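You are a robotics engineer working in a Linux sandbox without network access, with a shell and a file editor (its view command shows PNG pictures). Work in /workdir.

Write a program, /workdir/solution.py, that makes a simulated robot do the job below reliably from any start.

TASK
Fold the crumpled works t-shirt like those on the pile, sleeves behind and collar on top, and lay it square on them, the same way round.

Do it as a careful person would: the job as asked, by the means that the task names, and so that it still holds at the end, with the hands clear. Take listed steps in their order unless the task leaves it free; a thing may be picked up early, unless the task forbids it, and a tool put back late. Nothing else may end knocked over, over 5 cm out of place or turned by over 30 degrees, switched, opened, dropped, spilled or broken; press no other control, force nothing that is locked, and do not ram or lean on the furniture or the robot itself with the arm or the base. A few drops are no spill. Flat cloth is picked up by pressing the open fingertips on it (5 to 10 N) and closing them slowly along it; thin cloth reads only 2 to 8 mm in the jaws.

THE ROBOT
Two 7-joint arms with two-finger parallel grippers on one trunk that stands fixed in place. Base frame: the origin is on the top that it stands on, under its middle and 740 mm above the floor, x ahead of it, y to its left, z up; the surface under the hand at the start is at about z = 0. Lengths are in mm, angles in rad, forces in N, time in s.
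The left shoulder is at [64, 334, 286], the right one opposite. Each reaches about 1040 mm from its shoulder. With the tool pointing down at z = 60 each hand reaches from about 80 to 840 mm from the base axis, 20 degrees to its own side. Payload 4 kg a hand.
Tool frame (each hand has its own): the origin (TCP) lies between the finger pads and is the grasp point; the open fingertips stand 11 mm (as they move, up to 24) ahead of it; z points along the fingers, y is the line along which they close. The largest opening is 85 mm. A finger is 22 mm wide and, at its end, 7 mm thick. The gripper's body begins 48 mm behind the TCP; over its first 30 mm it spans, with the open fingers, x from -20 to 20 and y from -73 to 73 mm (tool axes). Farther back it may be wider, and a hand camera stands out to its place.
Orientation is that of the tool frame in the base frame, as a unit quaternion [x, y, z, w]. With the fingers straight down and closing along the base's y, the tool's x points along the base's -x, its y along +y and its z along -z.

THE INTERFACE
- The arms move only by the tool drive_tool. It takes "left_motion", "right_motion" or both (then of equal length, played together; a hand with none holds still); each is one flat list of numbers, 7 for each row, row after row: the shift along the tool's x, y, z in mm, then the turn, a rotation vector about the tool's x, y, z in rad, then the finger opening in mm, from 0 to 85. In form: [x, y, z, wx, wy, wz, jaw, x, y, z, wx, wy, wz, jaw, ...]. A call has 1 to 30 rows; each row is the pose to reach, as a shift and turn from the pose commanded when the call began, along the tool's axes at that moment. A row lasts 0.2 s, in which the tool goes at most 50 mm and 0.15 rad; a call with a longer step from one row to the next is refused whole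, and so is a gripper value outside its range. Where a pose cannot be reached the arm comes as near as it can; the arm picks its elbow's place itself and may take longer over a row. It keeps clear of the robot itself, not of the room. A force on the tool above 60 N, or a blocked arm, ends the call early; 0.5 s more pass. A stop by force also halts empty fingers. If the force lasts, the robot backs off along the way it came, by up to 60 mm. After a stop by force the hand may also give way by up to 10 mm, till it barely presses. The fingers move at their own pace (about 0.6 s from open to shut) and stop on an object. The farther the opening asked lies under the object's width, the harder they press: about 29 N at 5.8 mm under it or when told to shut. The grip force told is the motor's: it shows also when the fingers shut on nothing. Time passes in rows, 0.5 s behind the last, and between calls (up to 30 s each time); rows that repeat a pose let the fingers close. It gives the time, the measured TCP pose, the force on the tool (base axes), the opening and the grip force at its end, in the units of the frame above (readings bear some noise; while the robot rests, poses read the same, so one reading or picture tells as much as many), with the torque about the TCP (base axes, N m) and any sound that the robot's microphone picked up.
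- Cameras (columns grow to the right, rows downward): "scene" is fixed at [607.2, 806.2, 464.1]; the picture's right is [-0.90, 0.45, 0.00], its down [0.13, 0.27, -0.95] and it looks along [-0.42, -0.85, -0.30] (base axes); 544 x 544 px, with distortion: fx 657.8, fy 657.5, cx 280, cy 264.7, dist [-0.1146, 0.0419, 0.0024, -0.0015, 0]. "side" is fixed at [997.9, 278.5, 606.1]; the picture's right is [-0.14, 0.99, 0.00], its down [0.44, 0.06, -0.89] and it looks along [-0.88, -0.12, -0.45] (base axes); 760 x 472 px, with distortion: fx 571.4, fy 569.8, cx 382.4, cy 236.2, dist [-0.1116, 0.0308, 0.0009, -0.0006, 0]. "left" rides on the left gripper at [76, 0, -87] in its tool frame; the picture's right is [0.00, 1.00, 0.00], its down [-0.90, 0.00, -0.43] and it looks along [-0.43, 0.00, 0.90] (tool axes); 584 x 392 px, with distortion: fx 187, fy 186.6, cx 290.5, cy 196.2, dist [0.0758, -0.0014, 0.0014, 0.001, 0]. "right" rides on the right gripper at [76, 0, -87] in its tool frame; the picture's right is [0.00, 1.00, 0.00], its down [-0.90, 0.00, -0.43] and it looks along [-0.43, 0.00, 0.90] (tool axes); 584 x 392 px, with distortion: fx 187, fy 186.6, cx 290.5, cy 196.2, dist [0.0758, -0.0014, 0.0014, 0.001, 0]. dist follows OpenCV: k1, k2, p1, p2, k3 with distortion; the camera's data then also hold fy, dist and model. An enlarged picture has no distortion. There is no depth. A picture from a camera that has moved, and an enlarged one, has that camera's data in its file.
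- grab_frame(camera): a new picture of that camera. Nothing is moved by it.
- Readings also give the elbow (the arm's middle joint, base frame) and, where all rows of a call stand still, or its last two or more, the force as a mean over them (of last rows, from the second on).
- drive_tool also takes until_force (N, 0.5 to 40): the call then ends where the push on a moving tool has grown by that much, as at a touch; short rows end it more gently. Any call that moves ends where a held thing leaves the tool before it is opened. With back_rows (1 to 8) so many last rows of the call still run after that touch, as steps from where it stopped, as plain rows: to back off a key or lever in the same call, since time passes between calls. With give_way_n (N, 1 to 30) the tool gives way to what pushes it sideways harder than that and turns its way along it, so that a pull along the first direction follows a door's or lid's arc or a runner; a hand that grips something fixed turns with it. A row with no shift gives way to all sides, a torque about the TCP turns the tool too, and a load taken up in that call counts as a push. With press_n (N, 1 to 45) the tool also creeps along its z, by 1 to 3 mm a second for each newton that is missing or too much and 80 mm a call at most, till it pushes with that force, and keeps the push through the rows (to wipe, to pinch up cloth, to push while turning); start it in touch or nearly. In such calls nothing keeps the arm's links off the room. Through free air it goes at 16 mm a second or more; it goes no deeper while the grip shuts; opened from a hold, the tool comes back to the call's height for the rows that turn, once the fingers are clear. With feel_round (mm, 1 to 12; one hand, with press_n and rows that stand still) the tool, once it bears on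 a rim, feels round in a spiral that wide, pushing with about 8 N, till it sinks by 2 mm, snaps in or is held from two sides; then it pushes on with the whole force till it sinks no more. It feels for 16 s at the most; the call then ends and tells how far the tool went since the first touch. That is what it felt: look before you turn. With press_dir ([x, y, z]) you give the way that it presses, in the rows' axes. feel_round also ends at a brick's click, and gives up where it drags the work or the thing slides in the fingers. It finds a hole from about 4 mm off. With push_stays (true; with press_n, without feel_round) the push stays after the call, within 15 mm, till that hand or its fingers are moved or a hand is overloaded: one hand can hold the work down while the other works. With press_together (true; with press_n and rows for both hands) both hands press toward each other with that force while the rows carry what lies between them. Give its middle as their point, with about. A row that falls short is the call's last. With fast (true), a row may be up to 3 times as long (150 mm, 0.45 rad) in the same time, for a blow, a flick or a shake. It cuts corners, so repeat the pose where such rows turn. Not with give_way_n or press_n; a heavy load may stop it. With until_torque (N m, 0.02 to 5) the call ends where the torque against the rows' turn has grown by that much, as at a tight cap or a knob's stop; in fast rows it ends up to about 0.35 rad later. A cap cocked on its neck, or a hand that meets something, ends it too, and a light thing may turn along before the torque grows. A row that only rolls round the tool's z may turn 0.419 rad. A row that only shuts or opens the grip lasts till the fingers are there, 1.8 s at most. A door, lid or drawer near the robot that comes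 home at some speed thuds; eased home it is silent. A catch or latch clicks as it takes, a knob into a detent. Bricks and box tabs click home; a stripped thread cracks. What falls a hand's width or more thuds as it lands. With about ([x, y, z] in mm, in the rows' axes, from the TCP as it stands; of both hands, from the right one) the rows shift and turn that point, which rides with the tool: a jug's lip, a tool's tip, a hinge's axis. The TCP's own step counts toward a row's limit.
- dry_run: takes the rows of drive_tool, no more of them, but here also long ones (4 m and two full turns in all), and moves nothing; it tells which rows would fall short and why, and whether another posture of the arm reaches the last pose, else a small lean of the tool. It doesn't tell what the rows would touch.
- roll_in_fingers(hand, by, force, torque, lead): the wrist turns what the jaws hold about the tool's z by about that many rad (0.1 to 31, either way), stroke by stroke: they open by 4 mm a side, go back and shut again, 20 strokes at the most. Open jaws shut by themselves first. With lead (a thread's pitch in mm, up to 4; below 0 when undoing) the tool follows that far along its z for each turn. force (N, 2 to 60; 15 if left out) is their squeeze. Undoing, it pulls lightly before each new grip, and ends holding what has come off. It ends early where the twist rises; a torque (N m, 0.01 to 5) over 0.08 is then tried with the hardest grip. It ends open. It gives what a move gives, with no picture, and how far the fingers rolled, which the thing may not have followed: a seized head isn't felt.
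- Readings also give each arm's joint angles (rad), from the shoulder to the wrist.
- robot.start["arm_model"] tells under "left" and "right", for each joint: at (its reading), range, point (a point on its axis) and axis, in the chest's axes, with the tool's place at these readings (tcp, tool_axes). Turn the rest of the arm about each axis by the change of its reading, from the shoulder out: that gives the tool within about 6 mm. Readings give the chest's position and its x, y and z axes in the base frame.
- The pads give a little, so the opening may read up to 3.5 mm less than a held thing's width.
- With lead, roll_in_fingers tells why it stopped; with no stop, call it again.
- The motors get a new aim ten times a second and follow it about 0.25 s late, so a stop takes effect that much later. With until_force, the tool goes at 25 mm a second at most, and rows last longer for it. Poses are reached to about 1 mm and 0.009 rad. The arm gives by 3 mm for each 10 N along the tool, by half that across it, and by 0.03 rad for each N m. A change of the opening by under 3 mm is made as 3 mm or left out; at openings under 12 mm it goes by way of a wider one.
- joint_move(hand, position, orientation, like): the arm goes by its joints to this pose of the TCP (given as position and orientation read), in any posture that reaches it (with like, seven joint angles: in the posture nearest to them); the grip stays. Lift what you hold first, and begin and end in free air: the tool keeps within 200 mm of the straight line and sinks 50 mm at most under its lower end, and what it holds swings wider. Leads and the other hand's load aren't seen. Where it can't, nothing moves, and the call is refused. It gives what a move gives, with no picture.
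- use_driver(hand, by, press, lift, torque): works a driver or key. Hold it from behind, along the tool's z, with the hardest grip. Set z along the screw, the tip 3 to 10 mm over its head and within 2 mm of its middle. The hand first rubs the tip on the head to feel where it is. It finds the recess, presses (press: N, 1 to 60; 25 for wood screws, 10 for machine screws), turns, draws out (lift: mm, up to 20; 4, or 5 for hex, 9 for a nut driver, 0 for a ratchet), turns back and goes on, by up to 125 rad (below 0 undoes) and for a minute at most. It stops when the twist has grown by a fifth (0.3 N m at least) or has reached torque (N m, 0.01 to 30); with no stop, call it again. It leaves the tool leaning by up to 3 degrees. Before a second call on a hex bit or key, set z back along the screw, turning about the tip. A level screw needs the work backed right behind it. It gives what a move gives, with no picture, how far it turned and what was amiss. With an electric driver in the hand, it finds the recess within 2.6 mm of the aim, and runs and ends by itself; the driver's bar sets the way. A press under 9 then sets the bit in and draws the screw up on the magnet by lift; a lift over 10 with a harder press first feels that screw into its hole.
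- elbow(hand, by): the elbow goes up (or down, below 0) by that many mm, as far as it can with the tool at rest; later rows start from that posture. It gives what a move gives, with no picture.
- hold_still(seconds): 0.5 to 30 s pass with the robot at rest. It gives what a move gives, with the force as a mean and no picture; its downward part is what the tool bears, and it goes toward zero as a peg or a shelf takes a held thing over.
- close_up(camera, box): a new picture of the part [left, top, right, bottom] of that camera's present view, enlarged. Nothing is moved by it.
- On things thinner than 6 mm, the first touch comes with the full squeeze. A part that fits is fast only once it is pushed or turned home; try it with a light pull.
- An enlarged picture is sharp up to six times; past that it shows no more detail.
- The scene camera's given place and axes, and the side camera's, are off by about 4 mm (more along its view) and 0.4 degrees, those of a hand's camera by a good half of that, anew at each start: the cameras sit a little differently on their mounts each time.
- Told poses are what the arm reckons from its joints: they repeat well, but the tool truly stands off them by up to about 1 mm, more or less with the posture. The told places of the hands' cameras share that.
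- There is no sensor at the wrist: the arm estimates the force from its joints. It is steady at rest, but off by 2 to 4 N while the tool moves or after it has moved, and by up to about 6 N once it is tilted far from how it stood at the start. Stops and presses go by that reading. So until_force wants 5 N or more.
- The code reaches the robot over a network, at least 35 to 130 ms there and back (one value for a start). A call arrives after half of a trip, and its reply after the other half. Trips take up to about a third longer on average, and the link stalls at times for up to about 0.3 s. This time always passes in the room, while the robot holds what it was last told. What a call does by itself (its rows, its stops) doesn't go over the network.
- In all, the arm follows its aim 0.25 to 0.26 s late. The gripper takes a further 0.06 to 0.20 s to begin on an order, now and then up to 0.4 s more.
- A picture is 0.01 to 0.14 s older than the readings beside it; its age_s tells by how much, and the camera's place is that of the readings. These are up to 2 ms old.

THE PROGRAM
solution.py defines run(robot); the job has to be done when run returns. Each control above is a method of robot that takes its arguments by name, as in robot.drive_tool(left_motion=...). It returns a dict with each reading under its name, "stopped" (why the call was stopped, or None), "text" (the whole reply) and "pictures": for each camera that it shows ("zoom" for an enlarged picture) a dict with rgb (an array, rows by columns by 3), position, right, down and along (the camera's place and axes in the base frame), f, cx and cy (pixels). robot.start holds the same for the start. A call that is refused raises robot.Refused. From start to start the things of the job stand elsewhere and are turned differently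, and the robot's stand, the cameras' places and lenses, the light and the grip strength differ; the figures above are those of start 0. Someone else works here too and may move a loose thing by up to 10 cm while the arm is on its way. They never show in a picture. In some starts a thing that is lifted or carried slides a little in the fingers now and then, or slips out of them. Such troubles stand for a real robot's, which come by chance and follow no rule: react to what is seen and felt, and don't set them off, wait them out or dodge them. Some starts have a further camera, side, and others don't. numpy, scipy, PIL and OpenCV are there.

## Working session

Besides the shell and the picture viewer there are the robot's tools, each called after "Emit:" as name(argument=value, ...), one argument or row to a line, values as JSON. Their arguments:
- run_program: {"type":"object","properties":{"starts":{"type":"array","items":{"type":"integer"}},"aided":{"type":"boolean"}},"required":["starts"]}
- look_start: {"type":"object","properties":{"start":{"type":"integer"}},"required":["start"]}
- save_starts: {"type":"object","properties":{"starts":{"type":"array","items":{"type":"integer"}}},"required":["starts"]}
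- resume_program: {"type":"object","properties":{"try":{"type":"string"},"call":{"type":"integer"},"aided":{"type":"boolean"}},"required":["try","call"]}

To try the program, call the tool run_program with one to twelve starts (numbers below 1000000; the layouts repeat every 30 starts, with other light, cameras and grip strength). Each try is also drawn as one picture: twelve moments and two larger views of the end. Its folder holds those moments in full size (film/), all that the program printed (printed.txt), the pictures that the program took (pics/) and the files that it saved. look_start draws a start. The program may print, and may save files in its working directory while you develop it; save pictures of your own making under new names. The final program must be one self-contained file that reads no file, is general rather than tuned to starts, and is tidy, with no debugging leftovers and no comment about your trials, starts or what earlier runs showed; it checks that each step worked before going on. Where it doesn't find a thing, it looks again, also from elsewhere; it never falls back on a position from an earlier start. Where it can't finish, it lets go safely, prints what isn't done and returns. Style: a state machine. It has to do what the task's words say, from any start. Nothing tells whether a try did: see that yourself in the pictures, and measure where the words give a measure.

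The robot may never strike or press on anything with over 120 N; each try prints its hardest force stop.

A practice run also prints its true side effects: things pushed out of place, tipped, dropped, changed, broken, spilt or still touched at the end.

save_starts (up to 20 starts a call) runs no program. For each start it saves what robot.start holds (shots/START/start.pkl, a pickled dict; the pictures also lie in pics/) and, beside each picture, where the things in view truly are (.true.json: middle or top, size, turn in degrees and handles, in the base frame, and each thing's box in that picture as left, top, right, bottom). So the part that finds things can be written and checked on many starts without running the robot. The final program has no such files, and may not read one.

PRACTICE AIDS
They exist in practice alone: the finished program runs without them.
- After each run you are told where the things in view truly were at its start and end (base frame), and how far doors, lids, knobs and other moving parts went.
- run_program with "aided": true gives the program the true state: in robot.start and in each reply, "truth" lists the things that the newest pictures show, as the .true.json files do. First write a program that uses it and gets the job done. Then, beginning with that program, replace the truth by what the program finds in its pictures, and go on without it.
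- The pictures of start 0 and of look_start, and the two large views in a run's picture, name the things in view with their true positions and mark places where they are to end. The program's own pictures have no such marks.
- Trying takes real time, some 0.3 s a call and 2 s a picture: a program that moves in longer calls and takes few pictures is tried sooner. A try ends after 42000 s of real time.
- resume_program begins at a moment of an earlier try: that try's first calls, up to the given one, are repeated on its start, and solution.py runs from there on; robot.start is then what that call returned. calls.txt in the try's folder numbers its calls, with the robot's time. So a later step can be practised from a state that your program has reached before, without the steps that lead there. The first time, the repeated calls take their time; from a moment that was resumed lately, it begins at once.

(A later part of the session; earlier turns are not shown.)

```bash
cd /workdir && cat prog/a_motion.py
```

```text
"""Folds the crumpled t-shirt and lays it on the pile of folded ones.

The shirt is hung from its lowest tip, hand after hand, until the hands have its diagonal; the tip that
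then hangs lowest is the other sleeve. Held by both sleeves it is laid out. Lifting it by a fold line and
laying it down again tucks the rest behind: first the lower half, then, on the pile, both sides.
"""
from contextlib import suppress

import cv2
import numpy as np
from scipy import ndimage
from scipy.spatial.transform import Rotation

PI = np.pi
UP = np.array([0.0, 0.0, 1.0])
LEVEL = np.zeros(3)
HANDS = ("left", "right")
SIDE = {"left": 1, "right": -1}


class Mishap(Exception):
    """A step did not give what it should."""


def vec(*values):
    return np.array(values, float)


def length(v):
    return np.linalg.norm(v, axis=-1)


def unit(v):
    return v / (length(v)[..., None] + 1e-9)


def heading(angle):
    return vec(np.cos(angle), np.sin(angle), 0.0)


def bearing(v):
    return float(np.arctan2(v[1], v[0]))


def wrap(angle):
    return (angle + PI) % (2 * PI) - PI


def at_height(p, z):
    return vec(p[0], p[1], z)


def turn(rotation_vector):
    return Rotation.from_rotvec(rotation_vector).as_matrix()


def turn_between(first, second):
    return Rotation.from_matrix(first.T @ second).as_rotvec()


def other(hand):
    return HANDS[hand == "left"]


def pose(tip, yaw, tilt=LEVEL):
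    """A hand's pose: its shut fingertips, the way its camera stands out, and the way its fingers tilt."""
    return np.r_[tip, yaw, tilt]


def gap(a, b, c, d):
    """Distances between the line pieces a-b and c-d."""
    e, f, g = b - a, d - c, a - c
    ee, ef, ff, eg, fg = ((p * q).sum(-1) for p, q in ((e, e), (e, f), (f, f), (e, g), (f, g)))
    s = np.clip((ef * fg - ff * eg) / (ee * ff - ef * ef + 1e-3), 0, 1)
    t = np.clip((ef * s + fg) / (ff + 1e-6), 0, 1)
    s = np.clip((ef * t - eg) / (ee + 1e-6), 0, 1)
    return length(g + s[..., None] * e - t[..., None] * f)


class Site:
    """Level axes on the bench: u to the right of a shirt as one looks at it, v toward its collar."""

    def __init__(self, origin, angle):
        self.origin, self.angle = at_height(origin, 0), angle
        self.u, self.v = heading(angle), heading(angle + PI / 2)

    def at(self, u, v, z=0.0):
        return self.origin + np.multiply.outer(u, self.u) + np.multiply.outer(v, self.v) + np.multiply.outer(z, UP)

    def of(self, p):
        return (p - self.origin) @ self.u, (p - self.origin) @ self.v

    def shifted(self, u, v, angle=0.0):
        return Site(self.at(u, v), self.angle + angle)


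class Arm:
    """The geometry of one arm with its elbow up."""

    UPPER, FORE, HAND, FINGER = 421.0, 314.0, 334.0, 24.0
    LEANS = np.arange(-0.9, 2.2, 0.01)
    RADII = vec(48, 48, 44, 44, 26, 24, 16)

    def __init__(self, model, chest):
        points = np.array(model["point"]) + chest
        self.shoulder = at_height(points[0], points[1][2])

    def outward(self, p):
        return bearing(p[:3] - self.shoulder)

    def easier_yaw(self, p, yaw):
        """Of the two yaws that give the same closing line, the one that turns the wrist less."""
        return yaw if abs(wrap(yaw - self.outward(p))) < PI / 2 else yaw + PI

    def stance(self, wish):
        """Tilts the hand as little more as the arm needs. Gives the tool's axes, elbow, wrist and strain."""
        tip, yaw = wish[:3], wish[3]
        tilts = wish[4:] + np.outer(self.LEANS, heading(self.outward(tip)))
        angle = length(tilts)[:, None]
        fingers = unit(tilts) * np.sin(angle) - UP * np.cos(angle)
        wrist = tip - self.HAND * fingers
        reach = wrist - self.shoulder
        span, out = length(reach), reach * (1, 1, 0)
        bend = np.arccos(np.clip((span ** 2 - self.UPPER ** 2 - self.FORE ** 2) / (2 * self.UPPER * self.FORE), -1, 1))
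        rise = np.arctan2(length(out), reach[:, 2]) - np.arctan2(self.FORE * np.sin(bend), self.UPPER + self.FORE * np.cos(bend))
        elbow = self.shoulder + self.UPPER * (unit(out) * np.sin(rise)[:, None] + np.outer(np.cos(rise), UP))
        flex = np.arccos(np.clip((unit(wrist - elbow) * fingers).sum(1), -1, 1))
        strain = np.maximum.reduce([(span - np.interp(tip[2], [60, 280], [724, 705])) / 300, bend - 2.42, flex - 1.85,
                                    (130 - out @ heading(self.outward(tip))) / 300, 0 * span])
        i = np.argmin(100 * strain + np.abs(self.LEANS))
        axes = turn(np.cross(tilts[i], UP)) @ np.column_stack([heading(yaw), heading(yaw - PI / 2), -UP])
        return axes, elbow[i], wrist[i], strain[i]

    def links(self, tip, axes, elbow):
        """The ends of the rods, RADII thick, that enclose the arm."""
        x, y, z = axes.T
        wrist, palm = tip - self.HAND * z, tip - 85 * z
        ends = [(at_height(self.shoulder, 0), self.shoulder), (self.shoulder, elbow), (elbow, wrist), (wrist, palm - 45 * z),
                (palm - 45 * y, palm + 45 * y), (palm - 40 * z, palm + 76 * x - 35 * z), (palm, tip - 12 * z)]
        return np.array(ends).transpose(1, 0, 2)

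    def joints(self, wish):
        """Rough joint angles for a pose."""
        axes, elbow, wrist, _ = self.stance(wish)
        out = self.outward(wrist)
        upper, fore, hand = (np.arctan2(d @ heading(out), d[2]) % (2 * PI) for d in (elbow - self.shoulder, wrist - elbow, axes[:, 2]))
        return [float(wrap(q)) for q in (-out, upper, 0, fore - upper, 0, hand - fore, out - wish[3])]


class Body:
    """The robot's moves in the base frame."""

    MAST = np.array([[[0, 0, 0], [-90, 0, 105], [-10, 0, 110]], [[0, 0, 60], [75, 0, 105], [-185, 0, 740]]], float)
    MAST_RADII = vec(48, 26, 20)

    def __init__(self, robot):
        self.robot, self.reading = robot, robot.start
        chest = vec(*robot.start["chest position"])
        self.arms = {hand: Arm(robot.start["arm_model"][hand], chest) for hand in HANDS}
        self.jaw = {hand: 85.0 for hand in HANDS}
        self.holding = []

    def tool(self, hand):
        return vec(*self.reading[hand + "_position"]), Rotation.from_quat(self.reading[hand + "_orientation"]).as_matrix()

    def tip(self, hand):
        point, axes = self.tool(hand)
        return point + Arm.FINGER * axes[:, 2]

    def pose(self, hand):
        tip, axes = self.tip(hand), self.tool(hand)[1]
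        tilt = unit(at_height(axes[:, 2], 0)) * np.arccos(np.clip(-axes[2, 2], -1, 1))
        return pose(tip, bearing(turn(np.cross(UP, tilt)) @ axes[:, 0]), tilt)

    def offset(self, hand, shift):
        return self.pose(hand) + pose(shift, 0)

    def has_cloth(self, hand):
        return self.jaw[hand] == 0 and self.reading[hand + "_width"] > 1.0

    def rods(self):
        """Starts, ends and radii of the rods that enclose the robot as it stands."""
        links = [self.arms[h].links(self.tip(h), self.tool(h)[1], vec(*self.reading[h + "_elbow"])) for h in HANDS]
        return (*np.concatenate([*links, self.MAST], axis=1), np.r_[Arm.RADII, Arm.RADII, self.MAST_RADII])

    def drive(self, rows, **options):
        """Plays rows of (fingertip, axes, opening) for each hand, from where the hands stand."""
        motions = {}
        for hand, path in rows.items():
            origin, start = self.tool(hand)
            motions[hand + "_motion"] = [float(x) for tip, axes, jaw in path for x in (
                *(start.T @ (tip - Arm.FINGER * axes[:, 2] - origin)), *turn_between(start, axes), jaw)]
            self.jaw[hand] = path[-1][2]
        self.reading = self.robot.drive_tool(**motions, **options)

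    def rows(self, ways, step):
        """Cuts the hands' ways into rows. Gives them with the number of the leg that each belongs to."""
        def unwound(hand, wish):
            out = self.arms[hand].outward(wish)
            return pose(at_height(wish, max(wish[2], 0)), out + wrap(wish[3] - out), wish[4:])

        stops = {hand: [unwound(hand, wish) for wish in (self.pose(hand), *way)] for hand, way in ways.items()}
        last = {hand: (self.tip(hand), self.tool(hand)[1]) for hand in ways}
        rows, legs = {hand: [] for hand in ways}, []
        for leg in range(max(map(len, ways.values()))):
            fine, cost = {}, np.full(16, 1e-4)
            for hand, way in ways.items():
                wishes = np.linspace(stops[hand][min(leg, len(way))], stops[hand][min(leg + 1, len(way))], 17)[1:]
                fine[hand] = [last[hand]] + [(wish[:3], self.arms[hand].stance(wish)[0]) for wish in wishes]
                last[hand] = fine[hand][-1]
                tips, axes = map(np.array, zip(*fine[hand]))
                turns = Rotation.from_matrix(axes[:-1].transpose(0, 2, 1) @ axes[1:]).magnitude()
                shifts = length(np.diff(tips - Arm.FINGER * axes[:, :, 2], axis=0))
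                cost = np.maximum.reduce([cost, shifts / step, turns / 0.14])
            total = np.r_[0, np.cumsum(cost)]
            for k in np.interp(np.linspace(0, total[-1], int(np.ceil(total[-1])) + 1)[1:], total, np.arange(17)):
                i = min(int(k), 15)
                legs.append(leg)
                for hand, path in fine.items():
                    (tip, axes), (next_tip, next_axes) = path[i:i + 2]
                    rows[hand].append((tip + (next_tip - tip) * (k - i), axes @ turn(turn_between(axes, next_axes) * (k - i)), self.jaw[hand]))
        return rows, legs

    def move(self, ways, step=47.0, jaw=None, rest=0):
        """Takes the hands together through their lists of poses, and checks that what they hold comes along."""
        self.jaw.update({hand: float(jaw) for hand in ways if jaw is not None and hand not in self.holding})
        setbacks = 0
        while True:
            rows, legs = self.rows(ways, step)
            self.drive({hand: (path + path[-1:] * rest)[:30] for hand, path in rows.items()})
            self.check_holds()
            misses = np.max([[length(tip - self.tip(hand)) for tip, _, _ in path[:30]] for hand, path in rows.items()], axis=0)
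            stuck = self.reading["stopped"] or misses[-1] > 14
            if not stuck and len(legs) <= 30:
                return
            setbacks += bool(stuck)
            if setbacks > 2:
                raise Mishap(f"the hands did not get there ({self.reading['stopped']})")
            if stuck:
                self.raise_elbows(ways)
            leg = legs[min(np.argmin(misses) + 1, len(legs) - 1)] if stuck else legs[30]
            ways = {hand: way[min(leg, len(way) - 1):] for hand, way in ways.items()}

    def feel(self, ways, force):
        """Moves slowly until something resists; tells whether anything did."""
        self.drive({hand: path[:30] for hand, path in self.rows(ways, 20.0)[0].items()}, until_force=force)
        self.check_holds()
        return bool(self.reading["stopped"])

    def swing(self, hand, wish):
        """Goes by the joints, which leaves the elbow up."""
        arm = self.arms[hand]
        axes = arm.stance(wish)[0]
        try:
            self.reading = self.robot.joint_move(
                hand=hand, position=(wish[:3] - Arm.FINGER * axes[:, 2]).tolist(), like=arm.joints(wish),
                orientation=Rotation.from_matrix(axes).as_quat().tolist())
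        except self.robot.Refused:
            self.move({hand: [wish]})

    def raise_elbows(self, hands=HANDS, slack=False):
        """Mends the posture of arms that have drifted away from elbow up; by the joints only where no cloth is taut."""
        for hand in hands:
            arm, now = self.arms[hand], self.pose(hand)
            astray = arm.stance(now)[1] - self.reading[hand + "_elbow"]
            drift = np.abs(vec(*self.reading[hand + "_joint angles"]) - arm.joints(now))[:3].max()
            if drift > 0.65 and now[2] > 240 and (slack or hand not in self.holding):
                self.swing(hand, now)
            elif length(astray) > (30 if drift > 0.5 else 80):
                with suppress(self.robot.Refused):
                    self.reading = self.robot.elbow(hand=hand, by=float(max(astray[2], 0) + 15))

    def set_jaws(self, hands, openings, **options):
        self.drive({hand: [(self.tip(hand), self.tool(hand)[1], float(jaw)) for jaw in openings] for hand in hands}, **options)

    def pinch(self, spots, jaw):
        """Comes down on lying cloth, presses and shuts. If a hand gets none, all of these let go again."""
        self.move({hand: [spot + pose(110 * UP, 0), spot + pose(10 * UP, 0)] for hand, spot in spots.items()}, jaw=jaw)
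        self.set_jaws(spots, [jaw] * 6, press_n=7)
        self.set_jaws(spots, [0.7 * jaw, 0.4 * jaw, 0], press_n=7)
        if self.reading["stopped"]:
            self.set_jaws(spots, [0, 0], press_n=7)
        if all(map(self.has_cloth, spots)):
            self.holding += spots
            return True
        self.set_jaws(spots, [jaw])
        self.move({hand: [self.offset(hand, 120 * UP)] for hand in spots})
        return False

    def let_go(self, hands, jaw=50):
        self.holding = [hand for hand in self.holding if hand not in hands]
        self.set_jaws(hands, [jaw])

    def check_holds(self):
        kept = [hand for hand in self.holding if self.has_cloth(hand)]
        if kept != self.holding:
            self.holding = kept
            raise Mishap("the cloth slipped out of the fingers")

    def view(self, camera):
        return View(self.robot.grab_frame(camera=camera)["pictures"][camera], self, camera)
```

```bash
cd /workdir && cat prog/b_vision.py
```

```text
class View:
    """A picture, read at points of the room."""

    def __init__(self, picture, body, camera):
        self.picture, self.place = picture, vec(*picture["position"])
        self.rgb = cv2.GaussianBlur(picture["rgb"].astype("f4"), (0, 0), 0.6)
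        self.free = np.full(self.rgb.shape[:2], 1e6, "f4")   # how far each pixel sees before it meets the robot
        balls = []
        for i, (start, end, radius) in enumerate(zip(*body.rods())):
            if camera not in HANDS or i // len(Arm.RADII) != HANDS.index(camera) or i % len(Arm.RADII) < 2:
                centres = np.linspace(start, end, int(length(end - start) / 20) + 2)
                balls += [(depth, column, row, radius + 8) for column, row, depth in zip(*self.project(centres))]
        for depth, column, row, radius in sorted(balls, reverse=True):
            if column != -9 and depth > radius:
                cv2.circle(self.free, (int(column), int(row)), int(picture["f"] * radius / depth), float(depth - radius), -1)
        if camera in HANDS:
            rows, columns = np.indices(self.free.shape)
            x, y = np.abs(columns - picture["cx"]) / picture["f"], (rows - picture["cy"]) / picture["f"]
            self.free[(y > 0.14) & ((x > 0.3) | (y > 0.62) | (body.jaw[camera] < 80))] = 0

    def project(self, points):
        picture = self.picture
        x, y, depth = ((points - self.place) @ vec(*picture[axis]) for axis in ("right", "down", "along"))
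        depth = np.maximum(depth, 1e-3)
        x, y = x / depth, y / depth
        r2 = np.minimum(x * x + y * y, 9)
        k1, k2, p1, p2, k3 = picture.get("dist", (0,) * 5)
        radial = 1 + r2 * (k1 + r2 * (k2 + r2 * k3))
        column = picture["f"] * (x * radial + 2 * p1 * x * y + p2 * (r2 + 2 * x * x)) + picture["cx"]
        row = picture.get("fy", picture["f"]) * (y * radial + p1 * (r2 + 2 * y * y) + 2 * p2 * x * y) + picture["cy"]
        return np.where(r2 < 6, column, -9).astype("f4"), np.where(r2 < 6, row, -9).astype("f4"), depth

    def inside(self, points):
        """How far points lie inside the field of view."""
        column, row, depth = self.project(points)
        rows, columns = self.free.shape
        return np.minimum.reduce([column, columns - column, row, rows - row]) * depth / self.picture["f"]

    def read(self, points):
        """The colours at a grid of points, and which of them are in sight."""
        column, row, depth = self.project(points)
        free = cv2.remap(self.free, column, row, cv2.INTER_NEAREST, borderValue=0)
        return cv2.remap(self.rgb, column, row, cv2.INTER_LINEAR, borderMode=cv2.BORDER_REPLICATE), free > depth


def is_blue(rgb):
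    red, green, blue = np.moveaxis(rgb, -1, 0)
    return ((blue - red) / (blue + red + 12) > 0.17) & (blue > 1.08 * green)


class Map:
    """What some views show on a level grid over a site."""

    def __init__(self, views, site, u_range, v_range, pitch=2.0, height=6.0):
        self.site, self.pitch = site, pitch
        self.u, self.v = np.meshgrid(*(np.arange(low, high + 1.0, pitch) for low, high in (u_range, v_range)))
        self.points = site.at(self.u, self.v, height(site.at(self.u, self.v)) if callable(height) else height)
        colours, seen = map(np.array, zip(*(view.read(self.points) for view in views)))
        count = np.maximum(seen.sum(0), 1)
        self.seen = seen.any(0)
        self.rgb = (colours * seen[..., None]).sum(0) / count[..., None]
        self.blue = ndimage.binary_opening((is_blue(colours) & seen).sum(0) > 0.6 * count)
        self.cloth = ndimage.binary_fill_holes(ndimage.binary_closing(self.blue, iterations=2) | self.blue)
        self.bare = self.seen & ~self.cloth

    def largest(self, mask, least_area=0.0):
        labels, count = ndimage.label(mask)
        areas = np.bincount(labels.ravel())[1:] * self.pitch ** 2
        if count == 0 or areas.max() < least_area:
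            return None
        return labels == 1 + np.argmax(areas)

    def creases(self, mask):
        """How much darker than their surroundings the darkest lines within the mask are."""
        brightness = np.log(self.rgb[..., 2] + 8)
        return np.percentile((cv2.GaussianBlur(brightness, (0, 0), 6) - cv2.GaussianBlur(brightness, (0, 0), 1.2))[mask], 99)

    def outmost(self, mask, way):
        """The middle of the mask's end in that direction, and the way from there into the cloth."""
        points = self.points[mask]
        reach = points @ way
        end = points[reach > reach.max() - 5].mean(0)
        return at_height(end, 0), unit(at_height(points[length(points - end) < 55].mean(0) - end - way, 0))


class Pile:
    """The folded shirts: a rectangle with sloping shoulders and a collar."""

    def __init__(self, site, width=280.0, long=362.0, top=38.0):
        self.site, self.width, self.long, self.top = site, width, long, top

    def outside(self, points):
        """How far points lie outside the pile's rectangle; below 0 inside it."""
        u, v = self.site.of(points)
        u, v = np.abs(u) - self.width / 2, np.abs(v) - self.long / 2
        return np.hypot(np.maximum(u, 0), np.maximum(v, 0)) + np.minimum(np.maximum(u, v), 0)

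    def off_sight(self, eye, points):
        """How far the lines of sight through these points pass from the pile."""
        rays = (points - eye) / np.maximum(eye[2] - points[..., 2:], 1)
        return np.minimum(*(self.outside(eye + rays * (eye[2] - z)) for z in (0, self.top)))

    def shifted(self, u, v):
        return Pile(self.site.shifted(u, v), self.width, self.long, self.top)

    def surface(self, points):
        """The height of cloth that is draped over the pile."""
        return 6 + self.top * np.clip(1 - self.outside(points) / 50, 0, 1)

    def outline(self):
        u, v = self.width / 2, self.long / 2
        half = [(u, -v), (u, v - 35), (0.52 * u, v), (0.3 * u, v - 14)]
        return self.site.at(*np.array(half + [(-a, b) for a, b in half[::-1]]).T)

    def rim(self, offset):
        """Evenly spaced points all round the outline, that far outside it."""
        corners = self.outline()
        return np.vstack([np.linspace(a, b, int(length(b - a) / 10) + 2)[1:-1] + offset * np.cross(unit(b - a), UP)
                          for a, b in zip(corners, np.roll(corners, -1, axis=0))])

    @staticmethod
    def search(views):
        """The place in these views that looks most like the pile, or None."""
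        chart = Map(views, Site(LEVEL, 0.0), (-700, 1100), (-1000, 1000), 8.0, 30.0)
        evidence = chart.cloth.astype("f4") - chart.bare
        u, v = np.meshgrid(*[np.arange(-256, 257, 8.0)] * 2)
        best = (0.72, None)
        for angle in np.arange(0, PI, PI / 24):
            outside = Pile(Site(LEVEL, angle)).outside(np.dstack([u, v, 0 * u]))
            inner, ring = (outside < -8) & (outside > -50), (outside > 14) & (outside < 45)
            scores = cv2.filter2D(evidence, -1, (inner / inner.sum() - ring / ring.sum()).astype("f4") / 2, borderType=cv2.BORDER_CONSTANT)
            if scores.max() > best[0]:
                best = (scores.max(), Pile(Site(chart.points.reshape(-1, 3)[scores.argmax()], angle)))
        return best[1]

    def refit(self, view, either_way=False):
        """Fits the outline to a view from above; gives the fitted pile, or None if it does not show."""
        chart = Map([view], self.site, (-300, 300), (-330, 330), 2.0, self.top - 6)
        evidence = cv2.GaussianBlur(chart.cloth.astype("f4") - chart.bare, (0, 0), 1.5)

        def shaped(values):
            return Pile(self.site.shifted(values[0], values[1], values[2] / 200), *values[3:], self.top)

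        def score(values):
            u, v = self.site.of(np.stack([shaped(values).rim(offset) for offset in (-9, -1)]))
            inner, outer = ndimage.map_coordinates(evidence, [(v + 330) / 2, (u + 300) / 2], order=1).mean(1)
            return (inner - outer) / 2

        blob = chart.largest(ndimage.binary_opening(chart.cloth & (self.outside(chart.points) < 60), iterations=8), 50000)
        if blob is None:
            return None
        (u, v), sides, degrees = cv2.minAreaRect(np.c_[chart.u[blob], chart.v[blob]].astype("f4"))
        rough, fits = vec(u, v, 50 * wrap(4 * np.radians(degrees)), self.width, self.long), []
        for half_turns in range(1 + either_way):
            values = rough + (0, 0, 200 * PI * half_turns, 0, 0)
            for size in (6, 6, 3, 3, 1.5, 1.5, 0.7):
                for change in size * np.eye(5):
                    values = max((values, values + change, values - change), key=score)
            fits.append(values)
        values = max(fits, key=score)
        if score(values) > 0.45:
            return shaped(values)
        return shaped(rough) if not either_way and np.abs(sorted(sides) - rough[3:]).max() < 50 else None


class Logo:
    """The print on the shirts' front, as it shows on the pile."""

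    U_RANGE, V_RANGE, SEARCH = vec(-110, 110), vec(-80, 50), vec(-60, 60)

    def __init__(self, view, pile):
        self.pattern = Map([view], pile.site, self.U_RANGE, self.V_RANGE, height=pile.top).rgb[..., 0].astype("f4")

    def find(self, view, site, height):
        """The site of a folded shirt that would have its print where the view shows one, or None."""
        best = (0.5, None)
        for angle in np.arange(-0.24, 0.25, 0.02):
            chart = Map([view], site.shifted(0, 0, angle), self.U_RANGE + self.SEARCH, self.V_RANGE + self.SEARCH, height=height)
            scores = cv2.matchTemplate(chart.rgb[..., 0].astype("f4"), self.pattern, cv2.TM_CCOEFF_NORMED)
            if scores.max() > best[0]:
                v, u = self.SEARCH[0] + chart.pitch * vec(*np.unravel_index(scores.argmax(), scores.shape))
                best = (scores.max(), chart.site.shifted(u, v))
        return best[1]


class Bench:
    """The bench's front edge and its back panel, which run along the pile's u axis."""

    PANEL_HEIGHT = 470.0

    def __init__(self, view, pile):
        self.site = pile.site
        chart = Map([view], self.site, (-200, 200), (-700, 900), 6.0, 0.0)
        tint = np.log((chart.rgb[..., :1] + 4) / (chart.rgb[..., 1:] + 4))
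        bare = chart.seen & ~ndimage.binary_dilation(chart.cloth, iterations=3)
        usual = np.median(tint[bare & (np.abs(chart.v - pile.long / 2) < 150)], axis=0)
        strange = (bare & (length(tint - usual) > 0.1)).sum(1) > 0.6 * bare.sum(1) - ~chart.seen.any(1)
        v = chart.v[:, 0]
        self.front = max(v[strange & (v < -pile.long / 2)], default=v[0]) + 3
        self.back = min(v[strange & (v > pile.long / 2 + 60)], default=v[-1]) - 3

    def inside(self, points):
        v = self.site.of(points)[1]
        return np.minimum(v - self.front, self.back - 30 - v)

    def off_panel(self, points):
        return np.maximum(self.back - 30 - self.site.of(points)[1], points[..., 2] - self.PANEL_HEIGHT)
```

```bash
cd /workdir && sed -n 1,330p prog/c_job.py
```

```text
class Shirt:
    """The measures of the t-shirt, in mm."""

    HALF_BODY = 225.0
    DIAGONAL = 740.0          # between the pinches at a sleeve's tip and at the opposite corner of the hem
    SPAN = 690.0              # between the pinches at the tips of both sleeves
    HEM_DROP = 495.0          # how far the hem hangs under the held sleeves
    PIT_TO_FOLD = 79.0        # from an armpit to the cross fold
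    TOP_TO_FOLD = 176.0       # from the line between the sleeves' tips to the cross fold
    COLLAR_DROP = 360.0       # how far the collar hangs under the held cross fold
    SIDE_HOLDS = vec(22, 240)  # from the cross fold to the pinches on the side fold
    SLEEVE_DROP = 490.0       # how far the far sleeve hangs under the held side fold


AHEAD, ACROSS = heading(0.0), heading(PI / 2)


class Job:
    """The state machine: each state does one step, checks it and gives the next state."""

    TIME_LIMIT = 520.0
    REFOLD_UNTIL = 340.0
    MISHAP_LIMIT = 8
    HANG_HEIGHT = 850.0
    SHOW_HEIGHT = 570.0

    def __init__(self, robot):
        self.body = Body(robot)
        self.arms = self.body.arms
        self.fixtures = [(LEVEL, 95)] + [(at_height(arm.shoulder, 0), 50) for arm in self.arms.values()]
        self.bench = self.logo = self.home = self.pile = None
        self.station = self.hem_at = self.fold_at = self.side_hands = None
        self.first_hand, self.first_way = None, -0.5
        self.span = self.drop = self.lobe_place = self.hem_hand = None
        self.pile_pushed = self.pile_placed = self.rough_hold = False
        self.poor_holds = self.missed_tips = 0
        self.undone = ["the shirt is not folded and on the pile"]

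    def run(self):
        state, mishaps = self.survey, 0
        while state:
            try:
                state = state()
            except (Mishap, self.body.robot.Refused) as mishap:
                print("Set back:", mishap)
                mishaps += 1
                closing = state in (self.give_up, self.return_pile, self.finish)
                state = (None if state == self.finish else self.finish) if closing else self.recover
            late = self.body.reading["time"] > self.TIME_LIMIT or mishaps > self.MISHAP_LIMIT
            if late and state in (self.recover, self.pick_up, self.place_pile, self.take_lowest):
                state = self.give_up
        print("Not done: " + "; ".join(self.undone) if self.undone else "The shirt lies folded on the pile.")

    # Room and reach

    def clear(self, points):
        """The distance from points on the bench to its edges and to the robot's feet."""
        return np.minimum.reduce([self.bench.inside(points), *(length((points - centre)[..., :2]) - radius for centre, radius in self.fixtures)])

    def room(self, points):
        """The distance from points on the bench to the nearest edge or thing."""
        return np.minimum(self.clear(points), self.pile.outside(points))

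    def lane(self, pile, shift):
        """How far a pile that slides by that shift passes from the robot's feet."""
        return min(pile.outside(np.linspace(centre, centre - shift, 8)).min() - radius for centre, radius in self.fixtures)

    def reach(self, hand, points):
        """How far points lie inside the ring in which that hand can pinch upright."""
        distance = length((points - self.arms[hand].shoulder)[..., :2])
        return np.minimum(distance - 245, 770 - distance)

    def ease(self, poses):
        """The least margin of these poses of the hands: of reach, and from the robot, the bench and its back panel."""
        margins, links = [], []
        for hand, wish in poses.items():
            axes, elbow, _, strain = self.arms[hand].stance(wish)
            starts, ends = self.arms[hand].links(wish[:3], axes, elbow)
            links.append((starts[:, None], ends[:, None]))
            margins += [np.min(gap(*links[-1], *Body.MAST) - Arm.RADII[:, None] - Body.MAST_RADII),
                        np.min(self.bench.off_panel(np.linspace(starts, ends, 5)) - Arm.RADII), 100 - 3000 * strain,
                        np.min(ends[2:6, 2] - Arm.RADII[2:6]), 300 * (2.9 - abs(wrap(wish[3] - self.arms[hand].outward(wish))))]
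        if len(links) == 2:
            margins.append(np.min(gap(*links[0], links[1][0][:, 0], links[1][1][:, 0]) - Arm.RADII[:, None] - Arm.RADII))
        return min(margins)

    def ease_of(self, ways):
        return min(self.ease(dict(zip(ways, poses))) for poses in zip(*ways.values()))

    def easiest(self, hand, poses, enough):
        """The first of these poses that has enough margin beside the other arm as it stands, or else the best."""
        return max(poses, key=lambda wish: min(self.ease({hand: wish, other(hand): self.body.pose(other(hand))}), enough))

    def headroom(self, hand, points):
        """The margin of that hand when it holds something up at these points."""
        distance, nearest = length((points - self.arms[hand].shoulder)[..., :2]), np.interp(points[..., 2], [300, 500, 800], [150, 290, 400])
        return np.minimum.reduce([distance - nearest, 800 - distance, self.bench.off_panel(points) - 50, points[..., 0] - 150])

    def best_spot(self, margins, angles=(0.0,)):
        """The spot ahead of the robot, and the direction there, whose least margin is greatest."""
        points = Site(LEVEL, 0.0).at(*np.mgrid[200:601:10, -400:401:10].reshape(2, -1))
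        merits = np.array([np.min(margins(points, heading(angle)), axis=0) for angle in angles])
        i, j = np.unravel_index(np.argmax(merits), merits.shape)
        return points[j], heading(angles[i])

    def waiting(self, hand):
        """A pose out on the hand's own side."""
        poses = [pose(at_height(self.arms[hand].shoulder + distance * heading(SIDE[hand] * angle), 330), 0.0)
                 for distance, angle in ((390, 0.35), (390, 0.1), (350, -0.15), (310, -0.5))]
        return max(poses, key=lambda wish: min(self.ease({hand: wish}), 50))

    def raised(self, hand, height):
        """The hand's present pose, lifted to that height if it is lower."""
        return self.body.offset(hand, max(0, height - self.body.tip(hand)[2]) * UP)

    def hands_along(self, way):
        """The hands in their order along that direction."""
        return sorted(HANDS, key=lambda hand: self.arms[hand].shoulder @ way)

    def upright(self, hand, tip, closing, tilt=LEVEL):
        """A pose whose fingers close along the given direction."""
        return pose(tip, self.arms[hand].easier_yaw(tip, bearing(closing) + PI / 2), tilt)

    def facing(self, hand, tip, way, tilt=LEVEL):
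        """A pose with the camera that way, as nearly as the wrist allows."""
        out = self.arms[hand].outward(tip)
        return pose(tip, out + np.clip(wrap(bearing(way) - out), -1.7, 1.7), tilt)

    def at_rim(self, hand, tip, outward):
        """A pose for a pinch at the cloth's rim: with the camera outward, unless something stands there."""
        poses = [self.facing(hand, tip, outward)]
        for tilt, angle in ((0, 0.7), (0.3, 0.7), (0.3, 1.4), (0.5, 1.4)):
            for way in map(heading, bearing(outward) + vec(angle, -angle)):
                poses.append(self.facing(hand, tip, way, -tilt * way))
        return self.easiest(hand, poses, 25)

    def overhead(self, hand, centre, wide_way, height=440.0):
        """A pose from which the hand's camera sees the bench round a point."""
        wish = self.upright(hand, at_height(centre, height), wide_way)
        for _ in range(3):
            axes = self.arms[hand].stance(wish)[0]
            eye, sight = wish[:3] + axes @ (76, 0, -111), axes @ (-0.09, 0, 1)
            wish[:2] += 0.6 * (centre - eye + sight * eye[2] / sight[2])[:2]
        return wish

    def nearest_hand(self, point):
        return max((hand for hand in HANDS if hand not in self.body.holding), key=lambda hand: self.reach(hand, point))

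    def fixed_views(self):
        return [self.body.view(camera) for camera in ("scene", "side") if camera in self.body.robot.start["pictures"]]

    # The ways of the three drapes

    def spread_ways(self, site, span=Shirt.SPAN, drop=Shirt.HEM_DROP):
        """Lays the shirt down with its hem at the site, and ends with the sleeves as far apart as there is room."""
        high = drop + self.pile.top
        for last in np.arange(span / 2, 190, -25):
            stops = [(span / 2, -10, high + 40, 0), (span / 2, -10, high, 0), (span / 2, 330, high - 330, 0.5), (last, 450, 75, 0.8)]
            ways = {hand: [self.upright(hand, site.at(side * u, v, z), site.v, tilt * site.v) for u, v, z, tilt in stops]
                    for side, hand in zip((-1, 1), self.hands_along(site.u))}
            if self.ease({hand: way[-1] for hand, way in ways.items()}) > 25:
                break
        return ways

    def half_fold_ways(self, site, span=2 * Shirt.HALF_BODY - 30):
        """Lays the shirt down collar first, so that its lower part comes to lie underneath and the fold at the site."""
        ways = {}
        for side, hand in zip((-1, 1), self.hands_along(site.u)):
            u = side * span / 2
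            stops = [(400, Shirt.COLLAR_DROP + 50, 0.5), (395, Shirt.COLLAR_DROP + 12, 0.5), (320, Shirt.COLLAR_DROP - 65, 0.4),
                     (0, 12 + self.pile.surface(site.at(u, 0)), 0)]
            ways[hand] = [self.upright(hand, site.at(u, v, z), site.v, tilt * site.v) for v, z, tilt in stops]
        return ways

    def side_hold(self, site, u, v, z=0.0, tilt=0.0):
        """A pose on the side fold, with the camera along it and away from the robot."""
        return pose(site.at(u, v, z), bearing(np.copysign(1, site.v @ AHEAD) * site.v), tilt * site.u)

    def side_fold_ways(self, pile, hands):
        """Lays the far sleeve and side on the pile, and the shirt's front back over them."""
        half = pile.width / 2
        stops = [(half - 232, 10, Shirt.SLEEVE_DROP + 55, 0), (half - 232, 10, Shirt.SLEEVE_DROP + 5, 0), (half + 27, 10, 280, 0.6),
                 (6, 4, 118, 0.6), (12 - half, 0, 26, 0.6)]
        return {hand: [self.side_hold(pile.site, u, v + along - pile.long / 2, pile.top + z, tilt) for u, v, z, tilt in stops]
                for along, hand in zip(Shirt.SIDE_HOLDS + (2, 5), hands)}

    def plan(self):
        """Chooses the nearest place for the pile at which both hands can do all three drapes; tells whether there is one."""
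        def merit(ways, site):
            return min(self.ease_of(ways), self.clear(site.at(np.linspace(-1, 1, 5) * Shirt.HALF_BODY, 0)).min(), 25)

        best, home = -15.0, self.home
        for u, v in sorted(((u, v) for u in range(-450, 151, 25) for v in (0, 130, 170, 210, 250)), key=lambda at: abs(at[0]) + at[1]):
            pile, cost = home.shifted(u, v), (abs(u) + v) / 100 + 8 * bool(u or v)
            sides, hands = max((min(self.ease_of(self.side_fold_ways(pile.shifted(slack, 0), hands)) for slack in (-20, 20)), hands)
                               for hands in (HANDS, HANDS[::-1]))
            margin = min(sides, self.lane(home, v * home.site.v), self.lane(pile, -u * home.site.u), 25,
                         self.bench.inside(pile.site.at(0, pile.long / 2)) - 30)
            if margin - cost > best:
                spread, hem_at = max((merit(self.spread_ways(site), site) - i, (0, along))
                                     for i, along in enumerate((-171, -215, -260)) for site in [pile.site.shifted(0, along)])
                halve, fold_at = max((merit(self.half_fold_ways(site), site) - i - j, (aside, along))
                                     for i, aside in enumerate(range(-140, -341, -40)) for j, along in enumerate((-190, -215, -240))
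                                     for site in [pile.site.shifted(aside, along)])
                if min(margin, spread, halve) - cost > best:
                    best = min(margin, spread, halve) - cost
                    self.station, self.hem_at, self.fold_at, self.side_hands = pile, hem_at, fold_at, hands
            if best > 25 - cost:
                break
        return best > -15

    # Steps that several states use

    def look_at_pile(self, either_way=False, hand=None):
        """Measures where the pile stands; gives the view."""
        site = self.pile.site
        hand = hand or self.nearest_hand(site.origin)
        for height, wide_way in ((420, site.v), (470, site.u)):
            self.body.move({hand: [self.overhead(hand, site.origin, wide_way, height)]}, jaw=85)
            view = self.body.view(hand)
            pile = self.pile.refit(view, either_way)
            if pile:
                self.pile = pile
                return view
        raise Mishap("the pile does not show where it was")

    def push_pile(self, goal, tolerance):
        """Slides the pile there with two fingertips at its side, and looks whether it has come."""
        body = self.body
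        for _ in range(5):
            pile, rest = self.pile, goal.origin - self.pile.site.origin
            if length(rest) < tolerance:
                return True
            legs = [(np.sign(rest @ axis) * axis, abs(rest @ axis), size / 2) for axis, size in ((goal.u, pile.width), (goal.v, pile.long))]
            way, distance, half = max(legs, key=lambda leg: (self.lane(pile, leg[1] * leg[0]) > 0, leg[1]))
            aside = rest - distance * way
            shift = distance * way + unit(aside) * min(length(aside), 0.1 * distance)
            strokes = [(hand, self.upright(hand, pile.site.origin - (half + 7 - 25 * tilt) * way + 3 * UP, np.cross(UP, way), tilt * way) + pose(LEVEL, roll))
                       for tilt, roll in ((0.6 * (way @ unit(pile.site.origin) > 0.3), 0), (0, 0), (-0.12, 0), (-0.12, PI))
                       for hand in HANDS if hand not in body.holding]
            idle = {hand: [body.pose(hand) if hand in body.holding else self.waiting(hand)] * 4 for hand in HANDS}
            hand, wish = max(strokes, key=lambda stroke: min(20, self.ease_of(
                {**idle, stroke[0]: np.linspace(stroke[1] - pose(24 * way, 0), stroke[1] + pose(shift, 0), 4)})))
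            ways = {free: idle[free][:1] for free in HANDS if free not in body.holding}
            body.move({**ways, hand: [wish + pose(200 * UP - 10 * way, 0), wish + pose(90 * UP - 24 * way, 0), wish - pose(24 * way, 0)]}, jaw=85)
            body.move({hand: [wish + pose(shift, 0)]}, step=22)
            body.move({hand: [wish + pose(shift - 35 * way, 0), wish + pose(shift - 35 * way + 230 * UP, 0)]})
            pile.site = Site(pile.site.origin + shift, goal.angle)
            self.look_at_pile(hand=hand)
        return False

    def loose_cloth(self, chart):
        """The largest piece of cloth on the bench beside the pile."""
        mask = chart.largest(chart.cloth & (self.pile.outside(chart.points) > 22) & (self.bench.inside(chart.points) > -20), 2500)
        if mask is None:
            raise Mishap("no cloth shows where the shirt should lie")
        return mask

    def pinch_tip(self, hand, guess, way):
        """Looks for the end of the lying cloth in that direction and pinches it."""
        for _ in range(3):
            over = self.at_rim(hand, guess + 20 * way, way)
            self.body.move({hand: [over + pose(270 * (UP - over[4:]), 0)]}, jaw=85)
            chart = Map([self.body.view(hand)], Site(guess, bearing(way)), (-260, 240), (-190, 190))
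            tip, inward = chart.outmost(self.loose_cloth(chart), way)
            spot = tip + 20 * inward
            if length(tip - guess) < 150 or self.room(tip) < 25:
                if self.room(spot) < 25 or self.reach(hand, spot) < -60:
                    raise Mishap("the tip of the cloth lies out of reach")
                if self.body.pinch({hand: self.at_rim(hand, spot, -inward)}, 45):
                    return
            guess = tip
        raise Mishap("the fingers got no hold of the tip")

    def lower_edge(self, view, site, long):
        """Places along a site's v axis, and how high over each the hanging cloth ends."""
        z, v = np.mgrid[10:500:5, -long:long + 1:5]
        points = site.at(0 * v, v, z)
        colours, seen = view.read(points)
        blue = ndimage.binary_opening(is_blue(colours) & seen & (self.pile.off_sight(view.place, points) > 15))
        labels, count = ndimage.label(blue | ~seen & ndimage.binary_closing(blue, np.ones((1, 30))))
        if count == 0:
            raise Mishap("no shirt hangs from the hands")
        cloth = labels == 1 + np.argmax(np.bincount(labels.ravel())[1:])
        return v[0], np.where(cloth, z, 500).min(0)

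    def between_hands(self):
        return length(self.body.tip("left") - self.body.tip("right"))

    def holds(self, site, u, z, places):
        """Poses of hands that hold the cloth out along a site's v axis."""
        return {hand: self.facing(hand, site.at(u, v, z), SIDE[hand] * site.v + site.u) for hand, v in places.items()}

    @staticmethod
    def ways_of(stops):
        return {hand: [stop[hand] for stop in stops] for hand in HANDS}

    def stretch(self, longest):
        """Draws the held cloth taut; gives the distance between the hands then."""
        left, right = map(self.body.tip, HANDS)
        pull = unit(left - right) * (longest - length(left - right)) / 2
        self.body.feel({hand: [self.body.offset(hand, SIDE[hand] * pull)] for hand in HANDS}, 6)
        return self.between_hands()

    def hang_up(self, holder):
        """Lifts the shirt over the bench, out of the way of the pile and of the other arm."""
        body, idle = self.body, other(holder)
        spot, _ = self.best_spot(lambda points, _: [
            self.bench.inside(points), self.headroom(holder, points + self.HANG_HEIGHT * UP) + 50,
            (length(points - at_height(self.arms[holder].shoulder, 0)) - 420) / 3,
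            *(pile.outside(points) / 3 for pile in (self.pile, self.station)), length(points - at_height(self.arms[idle].shoulder, 0)) / 8])
        top = self.facing(holder, spot + self.HANG_HEIGHT * UP, AHEAD)
        steps = [self.raised(holder, 200), top - pose(300 * UP, 0), top] if length(top[:3] - body.tip(holder)) > 40 else [top]
        body.move({holder: steps, idle: [self.raised(idle, 200), self.waiting(idle)]}, jaw=85)

    def look_down(self, hand, centre, wide_way):
        """Lifts both open hands off the cloth and looks at it with one."""
        body, idle = self.body, other(hand)
        clear = {h: body.offset(h, 130 * UP - 30 * body.tool(h)[1][:, 2]) for h in HANDS}
        body.move({hand: [clear[hand], self.overhead(hand, centre, wide_way)], idle: [clear[idle], self.waiting(idle)]}, jaw=85)
        body.raise_elbows()
        return body.view(hand)

    # States

    def survey(self):
        """Finds the pile, its height and the bench's edges."""
        body = self.body
```

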